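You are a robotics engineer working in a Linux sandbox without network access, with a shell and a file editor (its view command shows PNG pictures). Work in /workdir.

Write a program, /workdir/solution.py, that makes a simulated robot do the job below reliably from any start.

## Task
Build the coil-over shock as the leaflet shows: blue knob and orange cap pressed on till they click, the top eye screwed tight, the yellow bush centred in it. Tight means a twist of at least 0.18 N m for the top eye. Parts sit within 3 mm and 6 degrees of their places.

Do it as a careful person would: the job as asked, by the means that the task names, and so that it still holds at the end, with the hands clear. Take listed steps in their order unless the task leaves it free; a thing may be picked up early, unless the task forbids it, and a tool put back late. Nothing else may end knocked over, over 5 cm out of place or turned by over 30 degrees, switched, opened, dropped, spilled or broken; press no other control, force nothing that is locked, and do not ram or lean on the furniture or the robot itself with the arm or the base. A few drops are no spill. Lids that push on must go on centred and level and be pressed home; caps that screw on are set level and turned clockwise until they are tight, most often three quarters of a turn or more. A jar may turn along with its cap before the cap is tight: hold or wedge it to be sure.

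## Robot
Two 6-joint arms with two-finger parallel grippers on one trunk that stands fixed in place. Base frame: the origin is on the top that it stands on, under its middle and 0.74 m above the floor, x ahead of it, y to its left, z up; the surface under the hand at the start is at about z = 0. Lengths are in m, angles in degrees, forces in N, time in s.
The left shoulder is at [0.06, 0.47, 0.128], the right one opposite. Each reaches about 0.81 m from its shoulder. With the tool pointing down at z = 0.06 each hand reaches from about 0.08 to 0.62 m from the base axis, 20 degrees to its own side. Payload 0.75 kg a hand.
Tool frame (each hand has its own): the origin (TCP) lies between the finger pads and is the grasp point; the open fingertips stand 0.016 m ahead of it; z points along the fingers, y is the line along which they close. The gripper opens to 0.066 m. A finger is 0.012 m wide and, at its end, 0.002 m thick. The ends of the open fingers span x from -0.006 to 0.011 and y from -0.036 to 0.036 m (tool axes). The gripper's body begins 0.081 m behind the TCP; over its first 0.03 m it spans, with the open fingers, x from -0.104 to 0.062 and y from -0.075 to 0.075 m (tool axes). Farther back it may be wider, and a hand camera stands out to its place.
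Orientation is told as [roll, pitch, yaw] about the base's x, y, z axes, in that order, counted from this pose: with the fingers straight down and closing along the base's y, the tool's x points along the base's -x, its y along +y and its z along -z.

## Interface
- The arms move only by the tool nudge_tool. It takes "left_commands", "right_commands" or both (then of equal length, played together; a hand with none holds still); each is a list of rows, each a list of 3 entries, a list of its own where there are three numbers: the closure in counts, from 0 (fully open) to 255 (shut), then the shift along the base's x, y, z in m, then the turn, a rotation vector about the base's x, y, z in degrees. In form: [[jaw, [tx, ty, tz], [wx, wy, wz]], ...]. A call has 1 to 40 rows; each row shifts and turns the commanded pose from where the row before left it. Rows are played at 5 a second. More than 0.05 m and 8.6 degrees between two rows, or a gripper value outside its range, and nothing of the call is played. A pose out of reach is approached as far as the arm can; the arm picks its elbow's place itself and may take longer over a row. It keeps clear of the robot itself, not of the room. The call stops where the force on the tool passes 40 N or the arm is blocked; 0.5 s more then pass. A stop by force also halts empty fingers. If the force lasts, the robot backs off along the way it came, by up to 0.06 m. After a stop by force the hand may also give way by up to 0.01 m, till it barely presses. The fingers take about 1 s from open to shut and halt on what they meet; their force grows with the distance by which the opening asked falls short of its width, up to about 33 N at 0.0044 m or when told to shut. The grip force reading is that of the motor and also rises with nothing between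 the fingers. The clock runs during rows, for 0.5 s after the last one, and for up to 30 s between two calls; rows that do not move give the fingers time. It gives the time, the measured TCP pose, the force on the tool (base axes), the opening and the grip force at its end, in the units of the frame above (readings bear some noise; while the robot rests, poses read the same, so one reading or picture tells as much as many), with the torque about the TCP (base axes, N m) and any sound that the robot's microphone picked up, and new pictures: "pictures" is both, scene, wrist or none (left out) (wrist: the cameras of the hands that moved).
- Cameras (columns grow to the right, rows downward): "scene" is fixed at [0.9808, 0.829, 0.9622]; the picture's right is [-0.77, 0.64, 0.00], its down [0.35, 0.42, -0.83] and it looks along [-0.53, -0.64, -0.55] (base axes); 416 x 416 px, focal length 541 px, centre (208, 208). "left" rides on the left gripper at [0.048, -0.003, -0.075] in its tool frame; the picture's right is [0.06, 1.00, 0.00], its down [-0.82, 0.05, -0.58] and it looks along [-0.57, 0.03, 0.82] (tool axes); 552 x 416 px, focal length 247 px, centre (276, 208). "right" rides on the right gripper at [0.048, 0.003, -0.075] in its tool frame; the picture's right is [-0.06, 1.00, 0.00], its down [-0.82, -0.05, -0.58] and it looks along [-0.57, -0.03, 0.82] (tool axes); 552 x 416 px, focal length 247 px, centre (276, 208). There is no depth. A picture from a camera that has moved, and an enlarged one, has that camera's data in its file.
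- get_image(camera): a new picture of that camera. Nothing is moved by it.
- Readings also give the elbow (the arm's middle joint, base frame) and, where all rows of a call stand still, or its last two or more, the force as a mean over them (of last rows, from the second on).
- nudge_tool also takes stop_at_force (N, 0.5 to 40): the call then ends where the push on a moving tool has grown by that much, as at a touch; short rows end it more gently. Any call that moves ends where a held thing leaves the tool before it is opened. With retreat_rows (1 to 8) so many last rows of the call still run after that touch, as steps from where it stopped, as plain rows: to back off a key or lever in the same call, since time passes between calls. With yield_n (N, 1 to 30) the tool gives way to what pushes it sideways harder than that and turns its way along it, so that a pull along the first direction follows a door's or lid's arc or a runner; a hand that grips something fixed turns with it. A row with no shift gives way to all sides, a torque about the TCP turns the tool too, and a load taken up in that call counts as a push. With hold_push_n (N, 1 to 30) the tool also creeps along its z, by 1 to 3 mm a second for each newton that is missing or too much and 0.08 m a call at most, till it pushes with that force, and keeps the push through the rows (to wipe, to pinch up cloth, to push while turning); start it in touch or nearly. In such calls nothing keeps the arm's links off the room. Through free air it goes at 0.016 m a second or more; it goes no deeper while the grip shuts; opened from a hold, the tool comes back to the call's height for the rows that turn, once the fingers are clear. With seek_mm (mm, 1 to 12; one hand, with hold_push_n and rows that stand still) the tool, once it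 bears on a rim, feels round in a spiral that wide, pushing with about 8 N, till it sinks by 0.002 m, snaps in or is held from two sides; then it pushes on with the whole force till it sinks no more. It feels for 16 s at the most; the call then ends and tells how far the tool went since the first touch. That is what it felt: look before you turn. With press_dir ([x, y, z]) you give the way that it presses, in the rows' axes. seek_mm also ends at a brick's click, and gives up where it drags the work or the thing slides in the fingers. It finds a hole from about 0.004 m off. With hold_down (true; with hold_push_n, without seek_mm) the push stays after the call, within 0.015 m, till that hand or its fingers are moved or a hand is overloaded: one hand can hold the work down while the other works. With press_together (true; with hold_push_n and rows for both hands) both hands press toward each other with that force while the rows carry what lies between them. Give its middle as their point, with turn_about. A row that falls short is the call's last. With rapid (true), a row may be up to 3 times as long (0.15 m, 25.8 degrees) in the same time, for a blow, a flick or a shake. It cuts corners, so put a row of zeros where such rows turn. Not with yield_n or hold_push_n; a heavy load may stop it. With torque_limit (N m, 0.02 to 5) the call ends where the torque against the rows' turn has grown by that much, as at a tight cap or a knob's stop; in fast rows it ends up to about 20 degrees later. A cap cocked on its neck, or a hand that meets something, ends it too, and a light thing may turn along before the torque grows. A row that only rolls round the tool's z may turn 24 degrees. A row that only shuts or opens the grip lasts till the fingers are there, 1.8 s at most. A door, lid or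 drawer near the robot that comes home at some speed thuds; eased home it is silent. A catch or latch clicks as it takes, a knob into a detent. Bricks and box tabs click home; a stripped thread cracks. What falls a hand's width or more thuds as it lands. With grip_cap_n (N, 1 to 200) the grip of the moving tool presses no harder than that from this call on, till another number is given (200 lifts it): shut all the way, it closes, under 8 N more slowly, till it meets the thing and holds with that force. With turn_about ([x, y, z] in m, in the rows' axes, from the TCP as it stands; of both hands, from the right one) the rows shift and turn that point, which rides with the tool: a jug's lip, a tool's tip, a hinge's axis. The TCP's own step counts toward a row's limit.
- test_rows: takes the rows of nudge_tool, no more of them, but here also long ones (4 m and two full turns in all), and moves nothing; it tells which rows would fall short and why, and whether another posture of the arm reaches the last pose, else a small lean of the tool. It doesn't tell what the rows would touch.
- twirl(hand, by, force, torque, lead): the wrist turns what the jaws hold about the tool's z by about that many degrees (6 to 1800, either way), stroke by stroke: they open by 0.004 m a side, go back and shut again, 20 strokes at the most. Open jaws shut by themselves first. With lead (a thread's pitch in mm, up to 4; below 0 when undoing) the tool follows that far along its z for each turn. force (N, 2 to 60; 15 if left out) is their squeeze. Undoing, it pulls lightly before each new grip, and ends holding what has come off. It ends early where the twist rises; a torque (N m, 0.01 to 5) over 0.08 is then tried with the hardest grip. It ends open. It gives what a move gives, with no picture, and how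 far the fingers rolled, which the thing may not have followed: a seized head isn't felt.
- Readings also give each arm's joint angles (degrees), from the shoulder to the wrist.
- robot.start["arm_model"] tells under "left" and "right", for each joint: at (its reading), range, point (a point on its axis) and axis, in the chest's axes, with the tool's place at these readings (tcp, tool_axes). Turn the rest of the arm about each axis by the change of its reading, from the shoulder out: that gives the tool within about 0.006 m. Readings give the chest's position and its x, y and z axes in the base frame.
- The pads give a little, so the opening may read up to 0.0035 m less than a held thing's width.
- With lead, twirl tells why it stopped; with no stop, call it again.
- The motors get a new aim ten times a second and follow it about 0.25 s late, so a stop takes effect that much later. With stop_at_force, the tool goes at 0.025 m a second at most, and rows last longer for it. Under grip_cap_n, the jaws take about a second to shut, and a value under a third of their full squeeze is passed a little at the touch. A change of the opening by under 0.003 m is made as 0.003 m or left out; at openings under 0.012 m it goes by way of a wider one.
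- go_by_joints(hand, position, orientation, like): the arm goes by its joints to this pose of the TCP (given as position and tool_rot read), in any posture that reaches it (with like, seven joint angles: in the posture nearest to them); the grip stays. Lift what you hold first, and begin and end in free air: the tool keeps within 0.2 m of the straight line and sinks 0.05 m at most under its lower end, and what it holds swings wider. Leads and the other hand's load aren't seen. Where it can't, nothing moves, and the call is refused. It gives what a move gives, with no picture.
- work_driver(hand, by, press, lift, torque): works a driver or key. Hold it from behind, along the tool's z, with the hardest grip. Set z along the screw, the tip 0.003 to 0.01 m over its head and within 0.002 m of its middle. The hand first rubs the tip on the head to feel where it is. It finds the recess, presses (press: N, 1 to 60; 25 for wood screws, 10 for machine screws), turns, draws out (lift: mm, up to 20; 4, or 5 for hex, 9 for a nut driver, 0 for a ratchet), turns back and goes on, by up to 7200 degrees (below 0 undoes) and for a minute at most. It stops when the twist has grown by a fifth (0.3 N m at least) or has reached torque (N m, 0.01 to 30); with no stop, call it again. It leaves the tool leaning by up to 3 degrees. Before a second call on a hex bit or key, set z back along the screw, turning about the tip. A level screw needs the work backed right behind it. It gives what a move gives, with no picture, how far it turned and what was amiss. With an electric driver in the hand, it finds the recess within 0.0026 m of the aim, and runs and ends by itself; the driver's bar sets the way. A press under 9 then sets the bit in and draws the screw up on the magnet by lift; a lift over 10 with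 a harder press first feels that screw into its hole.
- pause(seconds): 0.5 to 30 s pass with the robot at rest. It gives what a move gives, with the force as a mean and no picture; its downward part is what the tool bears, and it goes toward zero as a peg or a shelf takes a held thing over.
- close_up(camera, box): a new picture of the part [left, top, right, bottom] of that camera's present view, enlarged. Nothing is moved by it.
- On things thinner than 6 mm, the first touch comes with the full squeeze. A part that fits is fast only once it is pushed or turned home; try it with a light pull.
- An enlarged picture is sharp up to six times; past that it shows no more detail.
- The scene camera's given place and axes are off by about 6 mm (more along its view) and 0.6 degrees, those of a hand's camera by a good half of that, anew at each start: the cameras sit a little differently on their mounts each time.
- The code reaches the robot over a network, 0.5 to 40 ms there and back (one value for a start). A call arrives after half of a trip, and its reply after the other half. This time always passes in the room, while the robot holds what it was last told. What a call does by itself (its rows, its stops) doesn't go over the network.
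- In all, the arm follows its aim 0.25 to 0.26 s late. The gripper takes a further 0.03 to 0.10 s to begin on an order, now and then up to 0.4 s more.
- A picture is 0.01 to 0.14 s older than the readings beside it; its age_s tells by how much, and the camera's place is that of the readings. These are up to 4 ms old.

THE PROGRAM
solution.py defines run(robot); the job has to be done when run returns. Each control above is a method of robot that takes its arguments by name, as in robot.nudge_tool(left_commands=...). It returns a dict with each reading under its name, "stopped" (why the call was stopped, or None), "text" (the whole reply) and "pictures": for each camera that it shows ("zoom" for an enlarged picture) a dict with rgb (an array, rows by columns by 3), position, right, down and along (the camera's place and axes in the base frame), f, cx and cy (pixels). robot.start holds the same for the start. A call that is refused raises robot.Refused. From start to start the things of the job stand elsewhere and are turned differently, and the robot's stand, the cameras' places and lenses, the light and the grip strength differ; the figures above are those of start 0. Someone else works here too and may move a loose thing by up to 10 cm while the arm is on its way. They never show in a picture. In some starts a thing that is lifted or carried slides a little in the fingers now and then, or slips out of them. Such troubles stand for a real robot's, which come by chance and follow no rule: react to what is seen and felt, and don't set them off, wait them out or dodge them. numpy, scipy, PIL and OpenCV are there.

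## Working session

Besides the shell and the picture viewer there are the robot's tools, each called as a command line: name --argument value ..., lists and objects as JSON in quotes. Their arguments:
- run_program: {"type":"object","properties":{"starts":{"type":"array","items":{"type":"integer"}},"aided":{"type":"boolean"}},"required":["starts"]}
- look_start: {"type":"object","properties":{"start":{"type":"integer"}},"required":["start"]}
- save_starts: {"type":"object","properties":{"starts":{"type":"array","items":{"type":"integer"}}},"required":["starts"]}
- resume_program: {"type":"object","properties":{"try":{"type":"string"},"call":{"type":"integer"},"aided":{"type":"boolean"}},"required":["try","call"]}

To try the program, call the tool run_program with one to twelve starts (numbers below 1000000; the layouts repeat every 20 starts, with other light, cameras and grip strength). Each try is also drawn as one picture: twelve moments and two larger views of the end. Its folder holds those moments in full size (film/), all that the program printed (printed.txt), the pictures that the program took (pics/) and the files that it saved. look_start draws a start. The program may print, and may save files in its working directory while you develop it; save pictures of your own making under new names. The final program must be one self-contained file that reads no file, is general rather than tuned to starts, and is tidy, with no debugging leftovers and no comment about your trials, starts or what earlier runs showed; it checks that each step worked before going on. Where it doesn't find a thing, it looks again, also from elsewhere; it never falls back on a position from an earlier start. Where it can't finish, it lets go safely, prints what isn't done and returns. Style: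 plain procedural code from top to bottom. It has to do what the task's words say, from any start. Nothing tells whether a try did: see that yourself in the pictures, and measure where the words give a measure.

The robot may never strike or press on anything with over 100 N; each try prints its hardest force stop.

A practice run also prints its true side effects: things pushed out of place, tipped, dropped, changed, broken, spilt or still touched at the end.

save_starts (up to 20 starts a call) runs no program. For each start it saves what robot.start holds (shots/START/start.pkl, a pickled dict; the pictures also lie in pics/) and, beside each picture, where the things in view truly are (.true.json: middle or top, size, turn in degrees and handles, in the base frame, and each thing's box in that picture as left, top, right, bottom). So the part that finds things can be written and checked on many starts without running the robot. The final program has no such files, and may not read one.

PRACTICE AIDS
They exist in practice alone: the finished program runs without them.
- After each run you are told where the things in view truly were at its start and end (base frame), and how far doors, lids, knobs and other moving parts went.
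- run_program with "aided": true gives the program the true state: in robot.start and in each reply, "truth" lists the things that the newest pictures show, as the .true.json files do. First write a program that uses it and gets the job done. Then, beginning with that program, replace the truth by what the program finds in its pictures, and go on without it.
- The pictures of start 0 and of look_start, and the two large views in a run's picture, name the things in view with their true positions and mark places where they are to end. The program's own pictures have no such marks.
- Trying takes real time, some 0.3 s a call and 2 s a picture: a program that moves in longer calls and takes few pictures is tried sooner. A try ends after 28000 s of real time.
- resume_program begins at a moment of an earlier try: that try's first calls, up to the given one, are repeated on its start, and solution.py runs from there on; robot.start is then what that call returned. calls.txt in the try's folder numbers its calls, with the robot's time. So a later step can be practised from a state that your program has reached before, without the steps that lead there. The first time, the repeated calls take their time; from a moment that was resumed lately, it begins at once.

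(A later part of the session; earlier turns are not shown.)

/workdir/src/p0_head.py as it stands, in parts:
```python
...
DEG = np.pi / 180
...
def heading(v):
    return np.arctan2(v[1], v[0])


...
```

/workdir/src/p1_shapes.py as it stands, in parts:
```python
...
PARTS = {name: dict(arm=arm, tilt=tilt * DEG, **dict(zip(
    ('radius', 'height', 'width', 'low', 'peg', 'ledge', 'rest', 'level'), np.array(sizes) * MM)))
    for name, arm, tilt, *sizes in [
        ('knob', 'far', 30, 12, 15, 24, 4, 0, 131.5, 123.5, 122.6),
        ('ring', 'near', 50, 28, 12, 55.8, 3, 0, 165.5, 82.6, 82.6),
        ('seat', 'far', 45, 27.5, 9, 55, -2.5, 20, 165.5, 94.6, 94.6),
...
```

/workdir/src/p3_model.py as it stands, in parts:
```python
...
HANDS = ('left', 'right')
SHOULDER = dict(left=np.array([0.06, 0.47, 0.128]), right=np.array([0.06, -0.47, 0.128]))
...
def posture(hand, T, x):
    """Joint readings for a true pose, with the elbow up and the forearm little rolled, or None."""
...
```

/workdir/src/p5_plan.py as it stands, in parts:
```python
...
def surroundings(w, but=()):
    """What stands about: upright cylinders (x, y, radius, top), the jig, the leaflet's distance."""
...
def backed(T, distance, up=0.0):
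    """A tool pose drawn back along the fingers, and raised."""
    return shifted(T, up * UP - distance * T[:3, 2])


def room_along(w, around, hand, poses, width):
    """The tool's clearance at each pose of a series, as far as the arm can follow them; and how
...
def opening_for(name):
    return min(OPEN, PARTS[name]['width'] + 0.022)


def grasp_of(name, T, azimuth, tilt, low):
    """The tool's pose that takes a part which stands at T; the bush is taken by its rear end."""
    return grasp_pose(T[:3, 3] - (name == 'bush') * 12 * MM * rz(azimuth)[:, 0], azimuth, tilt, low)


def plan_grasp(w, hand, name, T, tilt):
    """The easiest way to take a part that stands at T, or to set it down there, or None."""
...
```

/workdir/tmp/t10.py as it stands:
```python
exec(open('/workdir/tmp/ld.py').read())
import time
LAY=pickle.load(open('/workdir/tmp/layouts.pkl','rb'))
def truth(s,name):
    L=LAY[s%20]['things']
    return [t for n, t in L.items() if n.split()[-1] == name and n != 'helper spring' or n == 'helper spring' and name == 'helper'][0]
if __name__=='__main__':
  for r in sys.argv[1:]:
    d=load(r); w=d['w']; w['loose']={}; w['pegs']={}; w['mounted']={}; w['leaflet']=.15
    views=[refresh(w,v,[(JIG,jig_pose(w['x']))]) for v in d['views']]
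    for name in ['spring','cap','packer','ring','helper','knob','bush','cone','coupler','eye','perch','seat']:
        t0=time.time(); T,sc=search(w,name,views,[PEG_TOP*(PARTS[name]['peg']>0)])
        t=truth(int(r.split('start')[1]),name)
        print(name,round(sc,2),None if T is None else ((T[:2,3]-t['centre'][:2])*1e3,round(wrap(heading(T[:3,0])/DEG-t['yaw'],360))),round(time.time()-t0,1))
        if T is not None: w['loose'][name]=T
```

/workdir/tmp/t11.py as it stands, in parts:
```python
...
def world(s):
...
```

```bash
cd /workdir && cat src/p8a*.py src/p8b*.py src/p9*.py src/dev.py
```

```text
# ---------------------------------------------------------------------------------------------
# Mounting the parts
# ---------------------------------------------------------------------------------------------

# How parts are pushed home: the fingers' tilts to the part's axis, their opening, its length.
PUSHES = dict(knob=((25, 35, 10), 0, 15 * MM), cap=((35, 45), 22 * MM, 12 * MM),
              bush=((-60, -70, -48), 10 * MM, 32 * MM))


def carry_pose(w, hand, level, azimuth, aside=(0, 0, 0)):
    """The tool's pose that has the held part at a level of its way."""
    return tool_on(seat_of(w, w[hand]['held'], level) @ pose(place=aside), hold_of(w, hand), azimuth)


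def held_offset(w, hand):
    """The held part's foot as seen from level 0 of its way."""
    return inv(seat_of(w, w[hand]['held'], 0)) @ tool(w, hand) @ hold_of(w, hand)


def observe(w, hand):
    """See how the held part and the jig stand to each other. False if the part isn't seen."""
    if load_lost(w[hand]):
        return False
    loosen_grip(w, 0.7, 1.5)
    seen = False
    for view in (look(w, hand), look(w, 'scene', held_pose(w, hand)[:3, 3] - 0.03 * UP, 0.09)):
        seen |= view['camera'] == hand and sight_held(w, hand, view)
        sight_jig(w, view, 2, screens(w, jig=False))
        if 'eye' in w['mounted']:
            sight_eye(w, view)
    seen |= sight_held(w, hand, view)
    note('observed', held_offset(w, hand)[:3, 3] * 1e3, held_offset(w, hand)[:2, 2] / DEG)
    return seen


def lower(w, hand, level, azimuth, step):
    """Take the held part along its way. Gives how far its foot stays above the level."""
    slide(w, hand, carry_pose(w, hand, level, azimuth), step)
    note('lowered', level, held_offset(w, hand)[:3, 3] * 1e3, w[hand]['force'])
    return held_offset(w, hand)[2, 3] - level


def wiggle(w, hand, level, azimuth):
    """Feel round in a spiral, bearing on lightly."""
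    path = [w[hand]['q']]
    for turn in np.linspace(0, 2.5, 21):
        aside = rz(2 * np.pi * turn)[:, 0] * min(1 + turn, 2.5, 8 * (2.5 - turn)) * MM
        path.append(joints_for(w, hand, carry_pose(w, hand, level, azimuth, aside), path[-1]))
    note('WIGGLE')
    follow(w, hand, path[1:])


def pass_ledge(w, hand, azimuth):
    """Get the held part past the place where its way gets narrow."""
    ledge = PARTS[w[hand]['held']]['ledge']
    for _ in range(4):
        settle(w, hand, carry_pose(w, hand, ledge + 5 * MM, azimuth), 1.5 * MM)
        if not observe(w, hand):
            return False
        settle(w, hand, carry_pose(w, hand, ledge + 5 * MM, azimuth), 0.7 * MM)
        if lower(w, hand, ledge - 5 * MM, azimuth, 0.002) > 2.5 * MM:
            wiggle(w, hand, ledge - 5 * MM, azimuth)
        observe(w, hand)
        if held_offset(w, hand)[2, 3] < ledge - 2.5 * MM:
            return True
    return False


def plan_way(w, hand, name):
    """The azimuth in which the held part goes on, and the levels at which its way begins and ends."""
    part, hold = PARTS[name], hold_of(w, hand)
    top = {'knob': STEM_TOP, 'bush': 0.01}.get(name, ROD_TIP) + 0.02
    tips = apply(inv(hold), FINGERTIP)[:, 2].min()
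    end = max(part['rest'], (0.012 if name == 'bush' else part['level']) - tips)
    plans = []
    for side in (0, np.pi) if name == 'bush' else (0,):
        plan = plan_descent(dict(w, side=side), hand, name, hold, top, end, part['width'] + 0.011)
        plans += [(*plan, side)] if plan else []
    note('descent', name, end, plans)
    if plans:
        _, azimuth, end, w['side'] = min(plans)
        return azimuth, top, end
    return None


def thread_on(w, hand, name):
    """Take the held part along its way as far as it goes unforced, and leave it there."""
    note_step(w, 'held' + name)
    for _ in range(3):
        way = plan_way(w, hand, name)
        if not way:
            return False
        azimuth, top, end = way
        start = carry_pose(w, hand, top, azimuth)
        miss = gap(start, tool(w, hand))
        if norm(miss[:3]) < 0.02 and norm(miss[3:]) < 15 * DEG:
            break
        if not (travel(w, hand, start) and observe(w, hand)):
            return False
    if not pass_ledge(w, hand, azimuth):
        return False
    now = held_offset(w, hand)[2, 3]
    for level in np.linspace(now, end + 0.006, int(max(0, now - end) / 0.016) + 1)[1:]:
        if lower(w, hand, level, azimuth, 0.004) > 5 * MM:
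            wiggle(w, hand, level, azimuth)
        if held_offset(w, hand)[2, 3] > level + 5 * MM or load_lost(w[hand]):
            break
    else:
        lower(w, hand, end, azimuth, 0.002)
    put_on_record(w, name, let_go(w, hand))
    return True


def put_on_record(w, name, T):
    """Count a part as mounted, turned about its axis as T is."""
    seat = seat_of(w, name, PARTS[name]['rest'])
    spin = heading((inv(seat) @ T @ LEADING_END[name])[:3, 0])
    w['mounted'][name] = seat @ pose(rz(spin)) @ inv(LEADING_END[name])


def measure(w, hand, name, doubt=3):
    """How far above its home a mounted part is, by the scene camera or the hand's; None if it
    isn't seen, or not on its axis."""
    T, seat = w['mounted'][name], seat_of(w, name)
    turn = np.kron(np.eye(2), seat[:3, :3])
    slack = turn @ spread([1, 1, doubt], [2, 2, 15 if name in ('helper', 'spring') else 0.01]) @ turn.T
    heights = []
    for view in (look(w, 'scene', T[:3, 3] + PARTS[name]['height'] / 2 * UP, 0.08), look(w, hand)):
        refresh(w, view, screens(w, but=[name]))
        found = sight(w, view, SHAPE[name], lambda x: T, slack, 4)
        show(w, view, 'mounted ' + name, SHAPE[name], found, convincing(found))
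        if convincing(found):
            offset = inv(seat) @ found['T'] @ LEADING_END[name]
            if norm(offset[:2, 3]) < 4 * MM and lean(offset) < 5 * DEG:
                heights.append(offset[2, 3])
    note('measured', name, np.array(heights) * 1e3)
    return np.average(heights, weights=[3, 1][:len(heights)]) if heights else None


def plan_push(w, name, level):
    """The hand, its hold and its azimuth that push a part home from a level best, or None."""
    tilts, width, length = PUSHES[name]
    home, plans = PARTS[name]['level'], []
    for hand in HANDS:
        for rank, tilt in enumerate(tilts):
            hold = inv(grasp_pose(length * UP, 0, tilt * DEG, 0))
            plan = plan_descent(w, hand, name, hold, level + 0.025, home, width)
            if plan and plan[2] < home + MM:
                cost = plan[0] + 0.1 * rank + 0.3 * (hand != w[PARTS[name]['arm']])
                plans.append((cost, hand, hold, plan[1]))
    note('push plans', [(round(p[0], 2), p[1]) for p in plans])
    return min(plans, key=lambda plan: plan[0])[1:] if plans else None


def approach(w, name, level):
    """Bring the fingertips close to the rear end of a mounted part whose foot is at a level. Gives
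    the hand, and a function from the part's level to the tool's pose that touches it; or None."""
    plan = plan_push(w, name, level)
    if not plan:
        return None
    hand, hold, azimuth = plan

    def touching(at):
        return tool_on(seat_of(w, name, at), hold, azimuth)

    set_jaws(w, hand, PUSHES[name][1])
    if not travel(w, hand, touching(level + 0.025)):
        return None
    view = look(w, hand)
    sight_jig(w, view, 2, screens(w, jig=False))
    if name == 'bush':
        sight_eye(w, view)
    return (hand, touching) if settle(w, hand, touching(level + 0.007)) else None


def press_home(w, name):
    """Press on the knob, or on the cap either side of the rod, ever harder till it clicks."""
    rest, clicks = PARTS[name]['rest'], w['clicks']
    ready = approach(w, name, rest)
    if not ready:
        return False
    hand, touching = ready
    slide(w, hand, touching(rest), 0.002)
    q, push = w[hand]['q'], np.zeros(6)
    while w['clicks'] == clicks and w[hand]['force'][2] < 31 and push[2] > -45:
        push[:3] += [*np.clip(w[hand]['force'][:2] / 3, -2, 2), -5]
        if not follow(w, hand, 2 * [q], push):
            break
        note('pressed', push[:3], tool(w, hand)[:3, 3] * 1e3, w[hand]['force'])
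    follow(w, hand, 3 * [w[hand]['q']])
    slide(w, hand, touching(rest + 0.01))
    slide(w, hand, backed(tool(w, hand), 0.03, 0.005))
    return w['clicks'] > clicks


def centre_bush(w, hand):
    """Push the bush along the eye, from either side, till it sticks out alike on both."""
    home = PARTS['bush']['level']
    for attempt in range(7):
        miss = measure(w, hand, 'bush', 6)
        if miss is None or abs(miss) < 1.5 * MM or attempt == 6:
            break
        if miss < 0:
            w['side'] += np.pi
        w['mounted']['bush'] = seat_of(w, 'bush', home + abs(miss)) @ inv(LEADING_END['bush'])
        ready = approach(w, 'bush', home + abs(miss))
        if not ready:
            w['side'] += np.pi * (miss < 0)
            continue
        hand, touching = ready
        axis, end = seat_of(w, 'bush')[:3, 2], touching(home + 0.9 * MM)
        for force in range(0, 30, 3):
            slide(w, hand, end, 0.0015, np.r_[-force * axis, 0, 0, 0])
            note('pushed', force, gap(tool(w, hand), end)[:3] @ axis * 1e3, w[hand]['force'])
            if gap(tool(w, hand), end)[:3] @ axis < 0.7 * MM:
                break
        w['mounted']['bush'] = seat_of(w, 'bush') @ inv(LEADING_END['bush'])
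        slide(w, hand, touching(home + 0.012))
        slide(w, hand, backed(tool(w, hand), 0.025))
    return miss is not None and abs(miss) < 2.5 * MM
# ---------------------------------------------------------------------------------------------
# Screwing the eye tight
# ---------------------------------------------------------------------------------------------

PITCH = 1.2 * MM
TIGHT = 0.4  # N m as read, of which the wrist's friction takes about 0.1
AROUND_EYE = 52 * MM
LEAD = 11 * DEG  # the thread takes whole turns, and this much more to get tight


def sight_eye(w, view, yaws=None):
    """Correct the model by the mounted eye. With yaws to try, find how it is turned, and how far
    down it is, as well. False if the view doesn't show it."""
    T = w['mounted']['eye']
    refresh(w, view, screens(w, but=['eye']) + screens(w, jig=False, but=w['mounted']))

    def turned(yaw):
        return lambda x: pose(rz(yaw) @ T[:3, :3], [*jig_pose(x)[:2, 3], T[2, 3]])

    slack = spread(0.3, [0.3, 0.3, 1.5]) if yaws is None else spread([0.3, 0.3, 2], [0.5, 0.5, 15])
    found = best_of(sight(w, view, SHAPE['eye'], turned(yaw), slack, 2)
                    for yaw in ([0] if yaws is None else yaws))
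    show(w, view, 'eye', SHAPE['eye'], found, convincing(found))
    if convincing(found):
        seen = learn(w, view, found)
        if yaws is None:
            seen = nudged(T, 0.5 * gap(seen, T) * [0, 0, 0, 0, 0, 1])
        w['mounted']['eye'] = pose(rz(heading(seen[:3, 0])), place_of(w, 'eye', seen[2, 3]))
        note('eye at', seen[2, 3] * 1e3, wrap(heading(seen[:3, 0]) - w['x'][SLOT['jig']][2], np.pi) / DEG)
    return convincing(found)


def look_at_eye(w):
    view = look(w, 'scene', place_of(w, 'eye') + 0.02 * UP, 0.05)
    return sight_eye(w, view, np.arange(0, 180, 30) * DEG)


def wrench_pose(w, azimuth, tilt, level):
    """The tool's pose with the fingers on the eye's ring, when the eye's foot is at this level."""
    return pose(facing(azimuth, tilt), place_of(w, 'eye', level + 0.036 - 0.004 * np.sin(tilt)))


def plan_strokes(w, hand):
    """The least tilt at which the arm, well bent, can turn the eye, and how far in one stroke."""
    radial = heading(place_of(w, 'eye') - SHOULDER[hand])
    for tilt, span in np.array([(0, 180), (8, 90), (14, 90), (20, 90), (28, 90), (35, 90)]) * DEG:
        joints = [posture(hand, wrench_pose(w, radial + side * (span / 2 + 15 * DEG), tilt,
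                                            PARTS['eye']['rest']), w['x']) for side in (-1, 0, 1)]
        if all(q is not None and q[2] > 42 * DEG for q in joints):
            break
    return radial, tilt, span


def swivel(w, hand, start, end, tilt, level, **options):
    """Take the tool round the rod's axis from one azimuth to another."""
    path = [w[hand]['q']]
    for azimuth in np.linspace(start, end, int(abs(end - start) / (6.5 * DEG)) + 2)[1:]:
        path.append(joints_for(w, hand, wrench_pose(w, azimuth, tilt, level), path[-1]))
    return follow(w, hand, path[1:], **options)


def azimuth_of(w, hand, near):
    return near + wrap(heading(tool(w, hand)[:3, 1]) - np.pi / 2 - near)


def turn_back(w, hand, radial, tilt, span):
    """Turn the eye backwards on the thread's start, so that it will end as the leaflet shows it."""
    level = PARTS['eye']['rest']
    for _ in range(4):
        yaw = heading(w['mounted']['eye'][:3, 0])
        angle = (w['x'][SLOT['jig']][2] + LEAD - yaw + 2 * DEG) % np.pi - 2 * DEG
        if angle < 2 * DEG:
            break
        start = radial - 15 * DEG + wrap(yaw - radial + 15 * DEG + min(angle, span) / 2, span)
        start -= min(angle, span) / 2
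        end = min(start + angle, radial + span / 2 + 15 * DEG)
        swivel(w, hand, azimuth_of(w, hand, radial), start, tilt, level)
        settle(w, hand, wrench_pose(w, start, tilt, level), 1.2 * MM, 4)
        set_jaws(w, hand, 0)
        swivel(w, hand, start, end, tilt, level)
        set_jaws(w, hand, AROUND_EYE)
        w['mounted']['eye'] = w['mounted']['eye'] @ pose(rz(end - start))
        look_at_eye(w)
        note('turned back', (end - start) / DEG)


def twist_home(w, hand, radial, tilt, level):
    """Turn on by small steps while the twist rises. True once it stays at the full twist."""
    start, firm = azimuth_of(w, hand, radial), 0
    for step in range(1, 25):
        swivel(w, hand, start - (step - 1) * 1.5 * DEG, start - step * 1.5 * DEG, tilt, level)
        twist = w[hand]['torque'][2]
        note('twist', step, w[hand]['q'][5] / DEG, w[hand]['force'], w[hand]['torque'], w[hand]['width'])
        firm += twist > TIGHT
        if firm == 2 or twist > 1.3 * TIGHT or (step > 5 and twist < 0.4 * TIGHT):
            break
    return twist > TIGHT


def screw_eye(w):
    """Turn the eye clockwise, stroke by stroke, till it is tight."""
    hand, other = sorted(HANDS, key=lambda hand: norm(place_of(w, 'eye') - SHOULDER[hand]))
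    park(w, other)
    radial, tilt, span = plan_strokes(w, hand)
    note('strokes', hand, tilt / DEG, span / DEG)

    def first_from(azimuth):
        return radial + 15 * DEG + wrap(azimuth - radial - 15 * DEG, span)

    if not (look_at_eye(w) or look_at_eye(w)):
        return False
    level = w['mounted']['eye'][2, 3]
    start = first_from(heading(w['mounted']['eye'][:3, 0]))
    set_jaws(w, hand, AROUND_EYE)
    if not travel(w, hand, backed(wrench_pose(w, start, tilt, level), 0.04)):
        return False
    for distance in (0.015, 0):
        sight_eye(w, look(w, hand))
        settle(w, hand, backed(wrench_pose(w, start, tilt, level), distance), 1.5 * MM)
    turn_back(w, hand, radial, tilt, span)
    start = first_from(heading(w['mounted']['eye'][:3, 0]))
    swivel(w, hand, azimuth_of(w, hand, radial), start, tilt, level)
    tight = False
    for _ in range(int(8 * 360 * DEG / span)):
        settle(w, hand, wrench_pose(w, start, tilt, level), 1.2 * MM, 4)
        if set_jaws(w, hand, 0) < 0.012:
            break
        end = radial - span / 2
        free = swivel(w, hand, start, end, tilt, level - PITCH * span / (2 * np.pi), torque_limit=0.1)
        now = azimuth_of(w, hand, radial)
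        note('stroke', free, (start - now) / DEG, tool(w, hand)[:3, 3] * 1e3, w[hand]['force'], w[hand]['torque'], w[hand]['width'])
        level = max(PARTS['eye']['level'], level - PITCH * (start - now) / (2 * np.pi))
        if not free or w[hand]['torque'][2] > 0.5 * TIGHT:
            tight = twist_home(w, hand, radial, tilt, level)
            now = azimuth_of(w, hand, radial)
        if tight:
            break
        set_jaws(w, hand, AROUND_EYE)
        start = first_from(now)
        swivel(w, hand, now, start, tilt, level)
    set_jaws(w, hand, AROUND_EYE)
    slide(w, hand, backed(tool(w, hand), 0.04))
    park(w, hand)
    w['mounted']['eye'][2, 3] = level
    return look_at_eye(w) and tight and w['mounted']['eye'][2, 3] < PARTS['eye']['level'] + 2 * MM
# ---------------------------------------------------------------------------------------------
# The job
# ---------------------------------------------------------------------------------------------

def new_state(robot):
    w = dict(robot=robot, x=np.zeros(len(ERRORS)), doubt=np.diag(ERRORS ** 2), views={}, clicks=0,
             white={camera: np.array([150.0, 168, 175]) for camera in HANDS + ('scene',)},
             loose={}, mounted={}, board=pose(place=-UP), leaflet=0.15, side=0)
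    for hand in HANDS:
        w[hand] = dict(jaw=0, bias=np.zeros(6), held=None, refused=[])
    take_readings(w, robot.start)
    return w


def put_on(w, name):
    """Fetch a part and put it on, looking for it again whenever it isn't where it should be."""
    hand = w[PARTS[name]['arm']]
    for _ in range(6):
        if (w[hand]['held'] or name in w['loose'] and fetch(w, name)) and thread_on(w, hand, name):
            return True
        for arm in HANDS:
            if load_lost(w[arm]):
                w['loose'][name] = pose(place=held_pose(w, arm)[:3, 3] * [1, 1, 0])
                w[arm]['held'] = None
        if not w[hand]['held']:
            find_again(w, name)
    return False


def fit_part(w, name):
    """One step of the leaflet. True if the part is seen, and heard or felt, to be home."""
    hand, clicks = w[PARTS[name]['arm']], w['clicks']
    if name not in w['mounted'] and not put_on(w, name):
        return False
    note_step(w, 'on' + name)
    if name == 'eye':
        return screw_eye(w) or screw_eye(w)
    if name == 'bush':
        return centre_bush(w, hand)
    if name in PUSHES and w['clicks'] == clicks and not any(press_home(w, name) for _ in range(3)):
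        return False
    miss = measure(w, hand, name)
    return miss is not None and abs(miss) < 2.5 * MM


def assemble(w):
    for name in PARTS:
        if name in w.get('done', ()):
            continue
        note_step(w, name)
        if not fit_part(w, name):
            print('Not done:', name)
            note('FAILED', name)
            return
        w['done'] = w.get('done', []) + [name]
    for hand in HANDS:
        park(w, hand)
    note('ALL DONE')


def run(robot):
    w = new_state(robot)
    find_parts(w, calibrate(w, survey(w)))
    assemble(w)
# ---- development hooks ----
import os as _os, time as _time
np.set_printoptions(precision=2, suppress=True, linewidth=200)
_S = dict(t=0, n=0, calls=0, save=True)
_LOG = open('log.txt', 'a') if _os.path.basename(_os.getcwd()) != 'workdir' else None
_RAW = open('raw.txt', 'a') if _LOG else None
def note(*a):
    print('%6.1f c%d' % (_S['t'], _S['calls']), *[round(float(x), 4) if isinstance(x, (float, np.floating)) else x for x in a], file=_LOG, flush=True)
def note_reply(w, control, arguments, reply):
    _S['calls'] += 1; _S['t'] = reply.get('time_s', _S['t'])
    if _LOG: print('c%d' % _S['calls'], control, reply.get('text', '').replace('\n', ' | '), file=_RAW, flush=True)
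    extra = [l for l in reply.get('text', '').split('\n') if l.strip() and not l.startswith(('left_', 'right_', 'time_s', 'chest', 'left joints', 'right joints', 'truth', 'stops so far')) and 'stops so far' not in l and 'joints allow' not in l]
    if control not in ('get_image', 'close_up') and (extra or reply.get('stopped')): note('REPLY', control, ' | '.join(extra)[:300])
def overlay(view, items, scale=1.5):
    im = cv2.resize(view['rgb'].astype(np.uint8), None, fx=scale, fy=scale, interpolation=cv2.INTER_CUBIC)
    for shape, T, col in items:
        E = visible_edges(view, shape, T, 6.); uv = project(view, apply(T, E['points']))[0]
        for p in uv: cv2.circle(im, tuple(np.round(((p + .5) * scale - .5) * 16).astype(int).tolist()), 14, col, -1, cv2.LINE_AA, 4)
    return im
def show(w, view, name, shape, found, good):
    _S['n'] += 1
    note('  see#%d' % _S['n'], view['camera'], name, 'OK' if good else 'NO', *(('sc%.2f rk%.2f su%.1f n%d' % (found['score'], found['rank'], found['surprise'], found['count']), gap(found['T'], found['expected']) * [1e3, 1e3, 1e3, 57, 57, 57] if 'expected' in found else found['T'][:3, 3] * 1e3) if found else ()))
    if _S['save'] and name != 'fingers':
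        _os.makedirs('see', exist_ok=True)
        im = overlay(view, [(shape, found['T'], (0, 255, 0) if good else (255, 0, 255))] if found else [])
        if view['camera'] in HANDS: im = im[::-1, ::-1]
        cv2.imwrite('see/%03d_%s.jpg' % (_S['n'], name.replace(' ', '_')), im[..., ::-1])
import pickle as _pickle
def note_step(w, name):
    note('======== STEP', name)
    d = {k: v for k, v in w.items() if k != 'robot'}
    d['views'] = {c: dict(v, layers={}, rgb=v['rgb'].astype(np.uint8)) for c, v in w['views'].items()}
    _pickle.dump((d, dict(_S)), open('state_%s_%d.pkl' % (name, _S['calls']), 'wb'))
_run = run
def run(robot):
    f = '/workdir/resume.txt'
    if robot.start.get('time_s', 0) > 0 and _os.path.exists(f):
        spec = open(f).read().split(); w, s = _pickle.load(open(spec[0], 'rb')); _S.update(s)
        w['robot'] = robot; take_readings(w, robot.start)
        if len(spec) > 1: return exec(open(spec[1]).read(), dict(globals(), w=w))
        return assemble(w)
    _run(robot)
```

```bash
cd /workdir && cat src/p2*.py; cat tmp/t11.py; cat tmp/lg.sh; cat tmp/ed.py; cat build.py; nproc; free -g
```

```text
# ---------------------------------------------------------------------------------------------
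# Fitting shapes to pictures
# ---------------------------------------------------------------------------------------------

HUES = dict(gold=(37, 11, 0.3, 0.5), blue=(-135, 20, 0.25, 0.45), red=(0, 11, 0.35, 0.55),
            orange=(15, 9, 0.3, 0.45), green=(130, 30, 0.2, 0.35))


def project(view, points):
    """Pixels and depths of points."""
    local = apply(inv(view['T']), points)
    depth = local[..., 2]
    return view['centre'] + view['f'] * local[..., :2] / np.maximum(depth, 1e-4)[..., None], depth


def in_picture(view, points, margin=3):
    uv, depth = project(view, points)
    size = np.array(view['rgb'].shape[1::-1]) - 1
    return (depth > 0.02) & (uv > margin).all(-1) & (uv < size - margin).all(-1)


def sample(image, uv):
    where = np.clip(uv, -9, 9999).astype(np.float32).reshape(len(uv), -1, 2)
    values = cv2.remap(image, where[..., 0], where[..., 1], cv2.INTER_LINEAR,
                       borderMode=cv2.BORDER_REPLICATE)
    return values.reshape(uv.shape[:-1] + image.shape[2:])


def table_colour(view):
    """The table's colour in this picture, which serves as its white."""
    points = grid(np.linspace(0, 0.33, 23), np.linspace(-0.4, 0.4, 55), [0])
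    seen = sample(view['rgb'], project(view, points)[0])[in_picture(view, points)]
    red, green, blue = seen.T
    seen = seen[(green > 1.02 * red) & (blue < 1.25 * green) & (green > 70)]
    if len(seen) < 20:
        return view['white']
    return np.median(seen[seen[:, 1] >= np.percentile(seen[:, 1], 30)], 0)


def layer(view, name):
    """A map made from the picture: edge directions, or how well each pixel has a colour."""
    if name in view['layers']:
        return view['layers'][name]
    if name == 'soft':
        out = cv2.GaussianBlur(view['rgb'], (0, 0), 0.7)
    elif name == 'fine':
        level = np.log(cv2.GaussianBlur(view['rgb'], (0, 0), 1.2) + 40)
        gx, gy = cv2.Sobel(level, -1, 1, 0) / 8, cv2.Sobel(level, -1, 0, 1) / 8
        out = np.dstack([(gx * gx - gy * gy).sum(2), (2 * gx * gy).sum(2)])
        out = out / (norm(out)[..., None] + 0.025 ** 2)
    elif name == 'coarse':
        out = 1.5 * cv2.GaussianBlur(layer(view, 'fine'), (0, 0), 3)
    elif name == 'hsv':
        even = (layer(view, 'soft') + 6) / (view['white'] + 6)
        r, g, b = np.moveaxis(even, 2, 0)
        value = even.max(2)
        out = np.dstack([np.arctan2(3 ** 0.5 * (g - b), 2 * r - g - b) / DEG,
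                         (value - even.min(2)) / np.maximum(value, 0.25), value])
    else:
        hue, saturation, value = np.moveaxis(layer(view, 'hsv'), 2, 0)
        if name in HUES:
            middle, half, dull, full = HUES[name]
            out = ramp(abs(wrap(hue - middle, 360)), half + 8, half) * ramp(saturation, dull, full)
        elif name == 'dark':
            out = ramp(value, 0.7, 0.45) * ramp(saturation, 0.55, 0.4)
        else:
            out = ramp(value, 0.5, 0.65) * ramp(saturation, 0.25, 0.15)
    view['layers'][name] = out.astype(np.float32)
    return view['layers'][name]


def cast_lathe(body, eye, rays):
    o, d = apply(inv(body['T']), eye), rays @ body['T'][:3, :3]
    (r0, z0), (r1, z1) = body['profile'].T, np.roll(body['profile'], -1, 0).T
    flat = abs(z1 - z0) < 1e-6
    slope = (r1 - r0) / np.where(flat, 1, z1 - z0)
    radius, growth = r0 + slope * (o[2] - z0), slope * d[:, 2:]
    a = (d[:, :2] ** 2).sum(1, keepdims=True) - growth ** 2
    b = (d[:, :2] @ o[:2])[:, None] - radius * growth
    root = np.sqrt(b * b - a * (o[:2] @ o[:2] - radius ** 2))
    t = (z0 - o[2]) / d[:, 2:]
    r = np.hypot(o[0] + t * d[:, :1], o[1] + t * d[:, 1:2])
    hits = [np.where(flat & (t > 0) & ((r - r0) * (r - r1) <= 0), t, np.inf)]
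    for t in ((-b - root) / a, (-b + root) / a):
        z = o[2] + t * d[:, 2:]
        hit = ~flat & (t > 0) & ((z - z0) * (z - z1) <= 0) & (r0 + r1 > 0)
        hits.append(np.where(hit, t, np.inf))
    return np.hstack(hits).min(1)


def cast_block(body, eye, rays):
    slope = rays @ body['planes'][:, :3].T
    t = -(body['planes'] @ np.r_[eye, 1]) / slope
    enter, leave = np.where(slope < 0, t, 0).max(1), np.where(slope > 0, t, np.inf).min(1)
    return np.where(enter < leave, enter, np.inf)


def cast_wire(body, eye, rays):
    beads = body['wire'] - eye
    along = rays @ beads.T
    inside = body['radius'] ** 2 - ((beads ** 2).sum(1) - along ** 2)
    return np.where(inside > 0, along - np.sqrt(inside), np.inf).min(1)


def cast(shape, eye, rays):
    """How far unit rays go till they meet a shape."""
    reach = np.full(len(rays), np.inf)
    with np.errstate(all='ignore'):
        for body in shape:
            for kind, caster in (('profile', cast_lathe), ('planes', cast_block),
                                 ('wire', cast_wire)):
                if kind in body:
                    reach = np.minimum(reach, caster(body, eye, rays))
    return reach


def along_line(a, b, step):
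    """Rows of point and direction."""
    count = max(1, int(norm(b - a) / step))
    points = a + np.outer((np.arange(count) + 0.5) / count, b - a)
    return np.c_[points, np.tile(unit(b - a), (count, 1))]


def body_edges(body, eye, step):
    """Points and directions on a body's rims and on its outline as seen from the eye."""
    if 'lines' in body:
        return np.vstack([along_line(a, b, step) for a, b in body['lines']])
    if 'wire' in body:
        every = max(1, round(step / norm(body['wire'][1] - body['wire'][0])))
        points, runs = body['wire'][::every], unit(np.gradient(body['wire'], axis=0))[::every]
        aside = unit(np.cross(points - eye, runs)) * body['radius']
        return np.r_[np.c_[points + aside, runs], np.c_[points - aside, runs]]
    o = apply(inv(body['T']), eye)
    rows = []
    for (r0, z0), (r1, z1) in zip(body['profile'], np.roll(body['profile'], -1, 0)):
        if r0 > 0:
            count = max(8, int(2 * np.pi * r0 / step))
            a = heading(o) + (np.arange(count) + 0.5) * 2 * np.pi / count
            c, s = np.cos(a), np.sin(a)
            rows.append(np.c_[r0 * c, r0 * s, z0 + 0 * a, -s, c, 0 * a])
        if abs(z1 - z0) > step / 2 and r0 + r1 > 0:
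            cosine = (r0 + (r1 - r0) / (z1 - z0) * (o[2] - z0)) / max(norm(o[:2]), 1e-6)
            for side in (1, -1) if abs(cosine) < 1 else ():
                R = rz(heading(o) + side * np.arccos(cosine))
                rows.append(along_line(R @ [r0, 0, z0], R @ [r1, 0, z1], step))
    rows = np.vstack(rows)
    return np.c_[apply(body['T'], rows[:, :3]), rows[:, 3:] @ body['T'][:3, :3].T]


def unhidden(view, points):
    """Which points lie in the picture with nothing known in front of them."""
    seen = in_picture(view, points)
    eye = view['T'][:3, 3]
    for shape, T in view['screens']:
        rays = points[seen] - eye
        seen[seen] = cast(shape, apply(inv(T), eye), unit(rays) @ T[:3, :3]) > norm(rays) - MM
    return seen


def visible_edges(view, shape, T, spacing=4.0):
    """The edges of a shape that the view should show, every few pixels, in the shape's frame."""
    eye = apply(inv(T), view['T'][:3, 3])
    step = spacing * max(norm(eye - [0, 0, np.clip(eye[2], 0, 0.1)]), 0.06) / view['f']
    found = [body_edges(body, eye, step) for body in shape]
    colour = np.repeat([body['colour'] for body in shape], [len(rows) for rows in found])
    points, runs = np.hsplit(np.vstack(found), 2)
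    rays = points - eye
    across = np.cross(unit(rays), runs)
    keep = np.flatnonzero(unhidden(view, apply(T, points)) & (norm(across) > 0.15))
    across = unit(across)
    sides = np.array([cast(shape, eye, unit(rays[keep] + s * across[keep])) - norm(rays[keep])
                      for s in (0.2 * MM, -0.2 * MM)])
    across[keep] *= np.where(sides[1] > sides[0], -1, 1)[:, None]
    outline = (sides > 0.1).sum(0) == 1
    chosen = sides.max(0) > -MM
    if outline.any():
        uv = project(view, apply(T, points[keep]))[0]
        chosen &= outline | (norm(uv[:, None] - uv[outline]).min(1) > 0.7 * spacing)
    keep = keep[chosen]
    return dict(points=points[keep], runs=runs[keep], across=across[keep],
                outline=outline[chosen], colour=colour[keep])


def picture_edges(view, edges, T):
    """Pixels and outward normals of edges, and how they move along these with the pose."""
    points = apply(T, edges['points'])
    uv, depth = project(view, points)
    run, out = [project(view, apply(T, edges['points'] + 0.1 * MM * edges[key]))[0] - uv
                for key in ('runs', 'across')]
    normals = unit(run[:, ::-1] * [-1, 1])
    normals *= np.sign((out * normals).sum(1))[:, None]
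    slope = np.c_[normals * view['f'], -(normals * (uv - view['centre'])).sum(1)] / depth[:, None]
    slope = slope @ view['T'][:3, :3].T
    return uv, normals, np.c_[slope, np.cross(points - T[:3, 3], slope)]


def support(view, edges, normals, uv, level):
    """How well each of several sets of pixels lies on edges of the right direction and colour."""
    nx, ny = normals.T
    score = np.maximum((sample(layer(view, level), uv) * np.c_[nx ** 2 - ny ** 2, 2 * nx * ny])
                       .sum(-1), 0)
    for colour in set(edges['colour'][edges['outline']]) - {''}:
        k = edges['outline'] & (edges['colour'] == colour)
        out = (4 if level == 'coarse' else 2) * normals[k]
        tint = layer(view, colour)
        score[:, k] += 0.7 * sample(tint, uv[:, k] - out) - 0.5 * sample(tint, uv[:, k] + out)
    weights = 1.0 + edges['outline']
    return score @ weights / weights.sum()


def nearby_steps(view, uv, normals, reach=6):
    """Offsets and strengths of the colour steps along each normal."""
    offsets = np.arange(-reach - 2, reach + 3.0)
    line = uv[:, None] + offsets[:, None] * normals[:, None]
    aside = 1.5 * normals[:, None, ::-1] * [1, -1]
    colours = sum(sample(layer(view, 'soft'), line + k * aside) for k in (-1, 0, 1)) / 3
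    rise = norm(colours[:, 2:] - colours[:, :-2])
    a, b, c = rise[:, :-2], rise[:, 1:-1], rise[:, 2:]
    contrast = (b / (colours[:, 2:-2].mean(2) + 40)) ** 2
    peak = np.clip(0.5 * (a - c) / np.minimum(a - 2 * b + c, -1e-6), -0.5, 0.5)
    return offsets[2:-2] + peak, np.where((b > a) & (b >= c), contrast / (contrast + 0.01), 0)


def best_peaks(scores, count):
    scores = scores.astype(np.float32)
    peaks = np.argwhere(scores == cv2.dilate(scores, np.ones((5, 5))))
    return tuple(peaks[np.argsort(-scores[tuple(peaks.T)])[:count]].T)


def rough_fits(view, shape, T0, cov, count):
    """Likely poses within the spread: slide the shape over the picture, then sample around."""
    edges = visible_edges(view, shape, T0, 6.0)
    if len(edges['points']) < 10:
        return []
    some = RNG.permutation(len(edges['points']))[:160]
    edges = {key: values[some] for key, values in edges.items()}
    uv, normals, J = picture_edges(view, edges, T0)
    prior = np.linalg.inv(cov)
    reach = np.clip(3 * np.percentile((J @ cov * J).sum(1), 80) ** 0.5, 4, 120)
    steps = np.arange(-reach, reach + 1, max(2, reach / 25))
    slides = np.stack(np.meshgrid(steps, steps), -1)
    changes = slides @ np.linalg.solve(J.T @ J + 100 * prior, J.T @ normals).T
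    scores = support(view, edges, normals, uv + slides.reshape(-1, 1, 2), 'coarse')
    scores = scores.reshape(slides.shape[:2]) - 0.004 * (changes @ prior * changes).sum(-1)
    arms = edges['points'] @ T0[:3, :3].T
    found = []
    for mean in changes[best_peaks(scores, count)]:
        scatter = np.linalg.inv(prior + J.T @ J / len(J) / 100)
        for level in 3 * ['coarse'] + 4 * ['fine']:
            tried = np.r_[[mean], mean + RNG.normal(size=(300, 6)) @ np.linalg.cholesky(scatter).T]
            points = arms @ rot(-tried[:, 3:]) + (T0[:3, 3] + tried[:, :3])[:, None]
            score = support(view, edges, normals, project(view, points)[0], level)
            best = tried[np.argsort(0.004 * (tried @ prior * tried).sum(1) - score)[:20]]
            mean, scatter = (best[0] + best.mean(0)) / 2, 0.25 * scatter + 0.75 * np.cov(best.T)
        found.append(nudged(T0, mean))
    return found


def fine_fit(view, shape, T, T0, cov):
    """Draw the shape's edges onto the nearest colour steps."""
    prior = np.linalg.inv(cov)
    for widths in ((2, 1.7, 1.4, 1.2, 1.2), (1.2, 1, 0.8, 0.8, 0.8, 0.8)):
        edges = visible_edges(view, shape, T)
        if len(edges['points']) < 10:
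            return None
        uv, normals, J = picture_edges(view, edges, T)
        offsets, strength = nearby_steps(view, uv, normals)
        weights = 1.0 + edges['outline']
        back, change = gap(T0, T), np.zeros(6)
        for width in widths:
            pull = strength * np.exp(-0.5 * ((offsets - (J @ change)[:, None]) / width) ** 2)
            trust = weights / (pull.sum(1) + 0.15) / (12.5 * width ** 2)
            info = J.T * (trust * pull.sum(1)) @ J
            change = np.linalg.solve(info + prior,
                                     J.T @ (trust * (pull * offsets).sum(1)) + prior @ back)
        T = nudged(T, change)
    hits = (strength * np.exp(-0.5 * (offsets - (J @ change)[:, None]) ** 2)).max(1)
    score = hits @ weights / weights.sum()
    surprise = (change - back) @ prior @ (change - back)
    uv = project(view, apply(T, edges['points']))[0]
    rank = score + 0.5 * support(view, edges, normals, uv[None], 'fine')[0] - 0.005 * surprise
    return dict(T=T, info=info, score=score, rank=rank, surprise=surprise, count=len(hits))


def best_of(fits):
    return max((f for f in fits if f), key=lambda f: f['rank'], default=None)


def fit(view, shape, T0, cov, tries=2):
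    """The pose of a shape that is expected at T0 with this covariance, or None."""
    starts = [T0] + (rough_fits(view, shape, T0, cov, tries) if tries else [])
    return best_of(fine_fit(view, shape, T, T0, cov) for T in starts)
exec(open('/workdir/tmp/t10.py').read().split("if __name__")[0])
import solution
solution.note=lambda *a:None
def world(s):
    L=LAY[s]; w=dict(x=np.zeros(len(ERRORS)),doubt=np.diag(ERRORS**2),loose={},mounted={},side=0)
    facing_=s in (1,2,3,5,7,8,11,12,13,15,18,19)
    w['x'][SLOT['jig']]=[*L['post'],-np.pi/2 if facing_ else np.pi/2]
    w['near'],w['far']=HANDS if facing_ else HANDS[::-1]
    for h in HANDS: w[h]=dict(q=np.array([0,-20,92,0,108,0])*DEG,refused=[],held=None,width=0.066)
    for name in PARTS:
        try: t=truth(s,name)
        except IndexError: t=dict(yaw=0,centre={(5,'cone'):[0.138,0.31],(5,'knob'):[0.05,0.14],(14,'packer'):[0.082,0.14]}.get((s,name),[0.3,0]))
        w['loose'][name]=pose(rz(t['yaw']*DEG),[*t['centre'][:2],0.022*(name in PEGS)])
    w['board']=w['loose']['eye']@pose(place=-PEGS['eye'])
    w['leaflet']=max(0.15,0.06+max(apply(inv(jig_pose(w['x'])),T[:3,3])[1] for T in w['loose'].values()))
    return w
if __name__=='__main__':
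  for s in range(int(sys.argv[1]),int(sys.argv[2])):
    w=world(s); out=[]
    for name,part in PARTS.items():
        hand=w[part['arm']]; g=plan_grasp(w,hand,name,w['loose'][name],part['tilt']); T=w['loose'][name]
        o=name[:3]+':'
        if g and g['ease']>0.15: o+='%d'%(10*g['ease'])
        else:
            st=plan_staging(w,name); o+='NONE' if not st else 'S%s%d'%(st[0]['hand'][0],st[0]['tilt']/DEG)
            if st: T=pose(T[:3,:3],st[1]); w['loose'][name]=T; g=plan_grasp(w,hand,name,T,part['tilt'])
        if g:
            if name=='bush': T=pose(rz(g['azimuth']-np.pi/2),T[:3,3])
            w[hand]['held']=name; w[hand]['grip']=inv(grasp_of(name,T,g['azimuth'],g['tilt'],g['low']))@T
            del w['loose'][name]
            way=plan_way(w,hand,name)
            if not way: o+='(NO)'
            else:
                Tt=carry_pose(w,hand,way[2],way[0]); q=posture(hand,Tt,w['x']); d=(way[2]-part['rest'])*1e3
                if d>4 and name not in('bush','seat','packer'): o+='(+%d)'%d
                if name in('bush',): o+=str((q[1:]/DEG).round().astype(int).tolist()).replace(' ','')
                if 0: o+='y%d'%round(wrap(heading((Tt@w[hand]['grip'])[:3,0])-w['x'][46],np.pi)/DEG)
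                if route(w,hand,posture(hand,carry_pose(w,hand,way[1],way[0]),w['x'])) is None: o+='(NOROUTE)'
        w[hand]['held']=None; w['loose'].pop(name,None)
        w['mounted'][name]=seat_of(w,name)@pose(rz(np.pi/2))@inv(LEADING_END[name])
        if name in PUSHES:
          for k in range(1+(name=='bush')):
            lv=part['rest']+(0.01 if name=='bush' else 0); p=plan_push(w,name,lv)
            if not p: o+='(NOPUSH%d)'%k
            elif route(w,p[0],posture(p[0],tool_on(seat_of(w,name,lv+0.025),p[1],p[2]),w['x'])) is None: o+='(NOPUSHROUTE%d)'%k
            elif p[0]!=hand: o+='(other%d)'%k
            w['side']+=np.pi
        out.append(o)
    print(s,' '.join(out),flush=True)
#!/bin/bash
# usage: lg.sh run [regex] [width] [from-regex]
sed -n "/${4:-.}/,\$p" runs/$1*/log.txt | grep -E "${2:-REPLY|REFUSED|found again|staging|WIGGLE|FAILED|NO WAY}" | sed 's/np.float64//g; s/array//g; s/  */ /g; s/\[ /[/g; s/\([0-9]\.[0-9][0-9][0-9]\)[0-9]*/\1/g' | cut -c1-${3:-170}
def sub(f,a,b,n=1):
    p='/workdir/src/'+f; s=open(p).read(); assert a in s,(f,a); open(p,'w').write(s.replace(a,b) if n==0 else s.replace(a,b,n))
def cut(f,a,b,new):
    p='/workdir/src/'+f; s=open(p).read(); i=s.index(a); j=len(s) if b is None else s.index(b,i+1); open(p,'w').write(s[:i]+new+s[j:])
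import glob,re,sys
final='final' in sys.argv
parts=[open(f).read().rstrip('\n') for f in sorted(glob.glob('/workdir/src/p*.py'))]
s='\n\n\n'.join(parts)+'\n'
if final: s=re.sub(r'(?m)^\s*?( +)(note|note_\w+|show)\(.*\)\n','',s)
else: s+='\n\n'+open('/workdir/src/dev.py').read()
compile(s,'solution.py','exec')
open('/workdir/solution.py','w').write(s)
print(len(s.split('\n')),'lines; long:',[i+1 for i,l in enumerate(s.split('\n')) if len(l)>100][:20] if final else '')
import ast,builtins
tree=ast.parse(s); top={n.name for n in tree.body if isinstance(n,ast.FunctionDef)}
glob_=set(top)|{x.id for n in tree.body if not isinstance(n,ast.FunctionDef) for x in ast.walk(n) if isinstance(x,ast.Name) and isinstance(x.ctx,ast.Store)}|{(a.asname or a.name) for n in tree.body if isinstance(n,(ast.Import,ast.ImportFrom)) for a in n.names}|set(dir(builtins))
used={x.id for x in ast.walk(tree) if isinstance(x,ast.Name) and isinstance(x.ctx,ast.Load)}
for f in tree.body:
    if isinstance(f,ast.FunctionDef):
        loc={x.id for x in ast.walk(f) if isinstance(x,ast.Name) and isinstance(x.ctx,ast.Store)}|{a.arg for a in ast.walk(f) if isinstance(a,ast.arg)}|{x.name for x in ast.walk(f) if isinstance(x,(ast.FunctionDef,ast.ExceptHandler)) and x is not f}
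        called={x.func.id for x in ast.walk(f) if isinstance(x,ast.Call) and isinstance(x.func,ast.Name)}
        if loc&top&called: print('SHADOW',f.name,loc&top&called)
        und={x.id for x in ast.walk(f) if isinstance(x,ast.Name)}-loc-glob_
        if und: print('UNDEFINED',f.name,und)
if final: print('unused:',(glob_-set(dir(builtins)))-used)
2
               total        used        free      shared  buff/cache   available
Mem:               3           0           3           0           0           3
Swap:              0           0           0
```

View /workdir/start0/pics/000_scene.png

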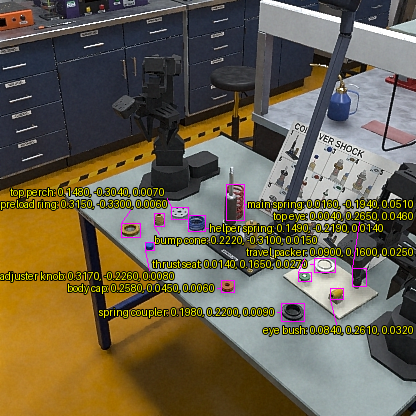

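```bash
cd /workdir && cat > tmp/t12.py <<'E'
exec(open('/workdir/tmp/t11.py').read().split("if __name__")[0])
s=int(sys.argv[1]); name=sys.argv[2]
w=world(s)
print('jig',w['x'][44:47],w['near'])
for n,T in w['loose'].items(): print(n,(T[:3,3]*1e3).round())
for n in PARTS:
    if n==name: break
    w['loose'].pop(n)
for hand in HANDS:
    print(hand,[(t,(lambda g:g and round(g['ease'],2))(plan_grasp(w,hand,name,w['loose'][name],t*DEG))) for t in (-40,-25,-15,-5,0,10,18,25,35,40,50,60)])
E
python3 tmp/t12.py 16 cone; python3 tmp/t12.py 11 bush | tail -2;  python3 tmp/t12.py 15 bush | tail -2
```

```text
Traceback (most recent call last):
  File "/workdir/tmp/t12.py", line 1, in <module>
    exec(open('/workdir/tmp/t11.py').read().split("if __name__")[0])
    ~~~~^^^^^^^^^^^^^^^^^^^^^^^^^^^^^^^^^^^^^^^^^^^^^^^^^^^^^^^^^^^^
  File "<string>", line 1
    exec(open('/workdir/tmp/t10.py').read().split("
                                                  ^
SyntaxError: unterminated string literal (detected at line 1)
Traceback (most recent call last):
  File "/workdir/tmp/t12.py", line 1, in <module>
    exec(open('/workdir/tmp/t11.py').read().split("if __name__")[0])
    ~~~~^^^^^^^^^^^^^^^^^^^^^^^^^^^^^^^^^^^^^^^^^^^^^^^^^^^^^^^^^^^^
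  File "<string>", line 1
    exec(open('/workdir/tmp/t10.py').read().split("
                                                  ^
SyntaxError: unterminated string literal (detected at line 1)
Traceback (most recent call last):
  File "/workdir/tmp/t12.py", line 1, in <module>
    exec(open('/workdir/tmp/t11.py').read().split("if __name__")[0])
    ~~~~^^^^^^^^^^^^^^^^^^^^^^^^^^^^^^^^^^^^^^^^^^^^^^^^^^^^^^^^^^^^
  File "<string>", line 1
    exec(open('/workdir/tmp/t10.py').read().split("
                                                  ^
SyntaxError: unterminated string literal (detected at line 1)
```

```bash
cd /workdir && sed -i '1s/.*/exec(open("\/workdir\/tmp\/t11.py").read().rsplit("if __name__",1)[0])/' tmp/t12.py && python3 tmp/t12.py 16 cone; python3 tmp/t12.py 11 bush | tail -2;  python3 tmp/t12.py 15 bush | tail -2
```

```text
jig [ 0.13 -0.08  1.57] right
knob [ 309. -174.    0.]
ring [ 204. -348.    0.]
seat [ 16. 187.  22.]
helper [ 224. -179.    0.]
coupler [313. 197.   0.]
cap [307. 107.   0.]
packer [ 91. 198.  22.]
cone [  88. -344.    0.]
spring [  61. -242.    0.]
perch [ 163. -267.    0.]
eye [-13. 284.  22.]
bush [ 67. 295.  22.]
left [(-40, None), (-25, None), (-15, None), (-5, None), (0, None), (10, None), (18, None), (25, None), (35, None), (40, None), (50, None), (60, None)]
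right [(-40, None), (-25, None), (-15, None), (-5, None), (0, None), (10, None), (18, None), (25, None), (35, None), (40, None), (50, None), (60, None)]
left [(-40, None), (-25, None), (-15, None), (-5, None), (0, None), (10, None), (18, None), (25, None), (35, None), (40, None), (50, None), (60, None)]
right [(-40, np.float64(0.98)), (-25, np.float64(0.98)), (-15, np.float64(0.99)), (-5, np.float64(0.99)), (0, np.float64(0.97)), (10, np.float64(0.71)), (18, None), (25, None), (35, None), (40, None), (50, None), (60, None)]
left [(-40, None), (-25, None), (-15, None), (-5, None), (0, None), (10, None), (18, None), (25, None), (35, None), (40, None), (50, None), (60, None)]
right [(-40, np.float64(0.98)), (-25, np.float64(0.97)), (-15, np.float64(0.99)), (-5, np.float64(0.98)), (0, np.float64(0.38)), (10, None), (18, None), (25, None), (35, None), (40, None), (50, None), (60, None)]
```

```bash
cd /workdir && ls runs | grep -E "start16|start11|start15"; cat > tmp/t13.py <<'E'
exec(open('/workdir/tmp/t11.py').read().rsplit("if __name__",1)[0])
s=int(sys.argv[1]); name=sys.argv[2]; hand=sys.argv[3]
w=world(s)
for n in PARTS:
    if n==name: break
    w['loose'].pop(n)
T=w['loose'][name]; around=surroundings(w,[name]); rad=heading(T[:3,3]-SHOULDER[hand])
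for t in (-60,-50,-40,-25,-10,0,15):
    row=[]
    for az in range(-90,91,30):
        g=grasp_of(name,T,rad+az*DEG,t*DEG,PARTS[name]['low'])
        poses = [backed(g, 0.04, 0.005), backed(g, 0.02), g, backed(g, 0, 0.03)]
        rooms,strain=room_along(w,around,hand,poses,opening_for(name))
        q=posture(hand,g,w['x'])
        row.append('%5.0f%s'%(rooms.min()*1e3 if rooms.min()>-1 else -99,'q' if q is not None else ' '))
    print(t,*row)
E
python3 tmp/t13.py 16 cone right; ls shots/16/pics
```

```text
004_start16
-60   -15q    -8q   -15q   -25q   -55q   -24q   -40q
-50   -21q    -9q   -12q   -25q   -50q   -21q   -21q
-40   -29q   -10q   -13q   -19q   -34q   -22q   -29q
-25   -37q   -12q   -14q    -7q   -24q   -12q   -37q
-10   -39q   -25q   -14q    -5q   -14q   -25q   -39q
0   -39q   -34q   -28q   -21q   -28q   -34q   -39q
15   -39q   -53q   -52q   -99    -52q   -53q   -39q
000_left.json
000_left.png
000_left.true.json
000_right.json
000_right.png
000_right.true.json
000_scene.json
000_scene.png
000_scene.true.json
```

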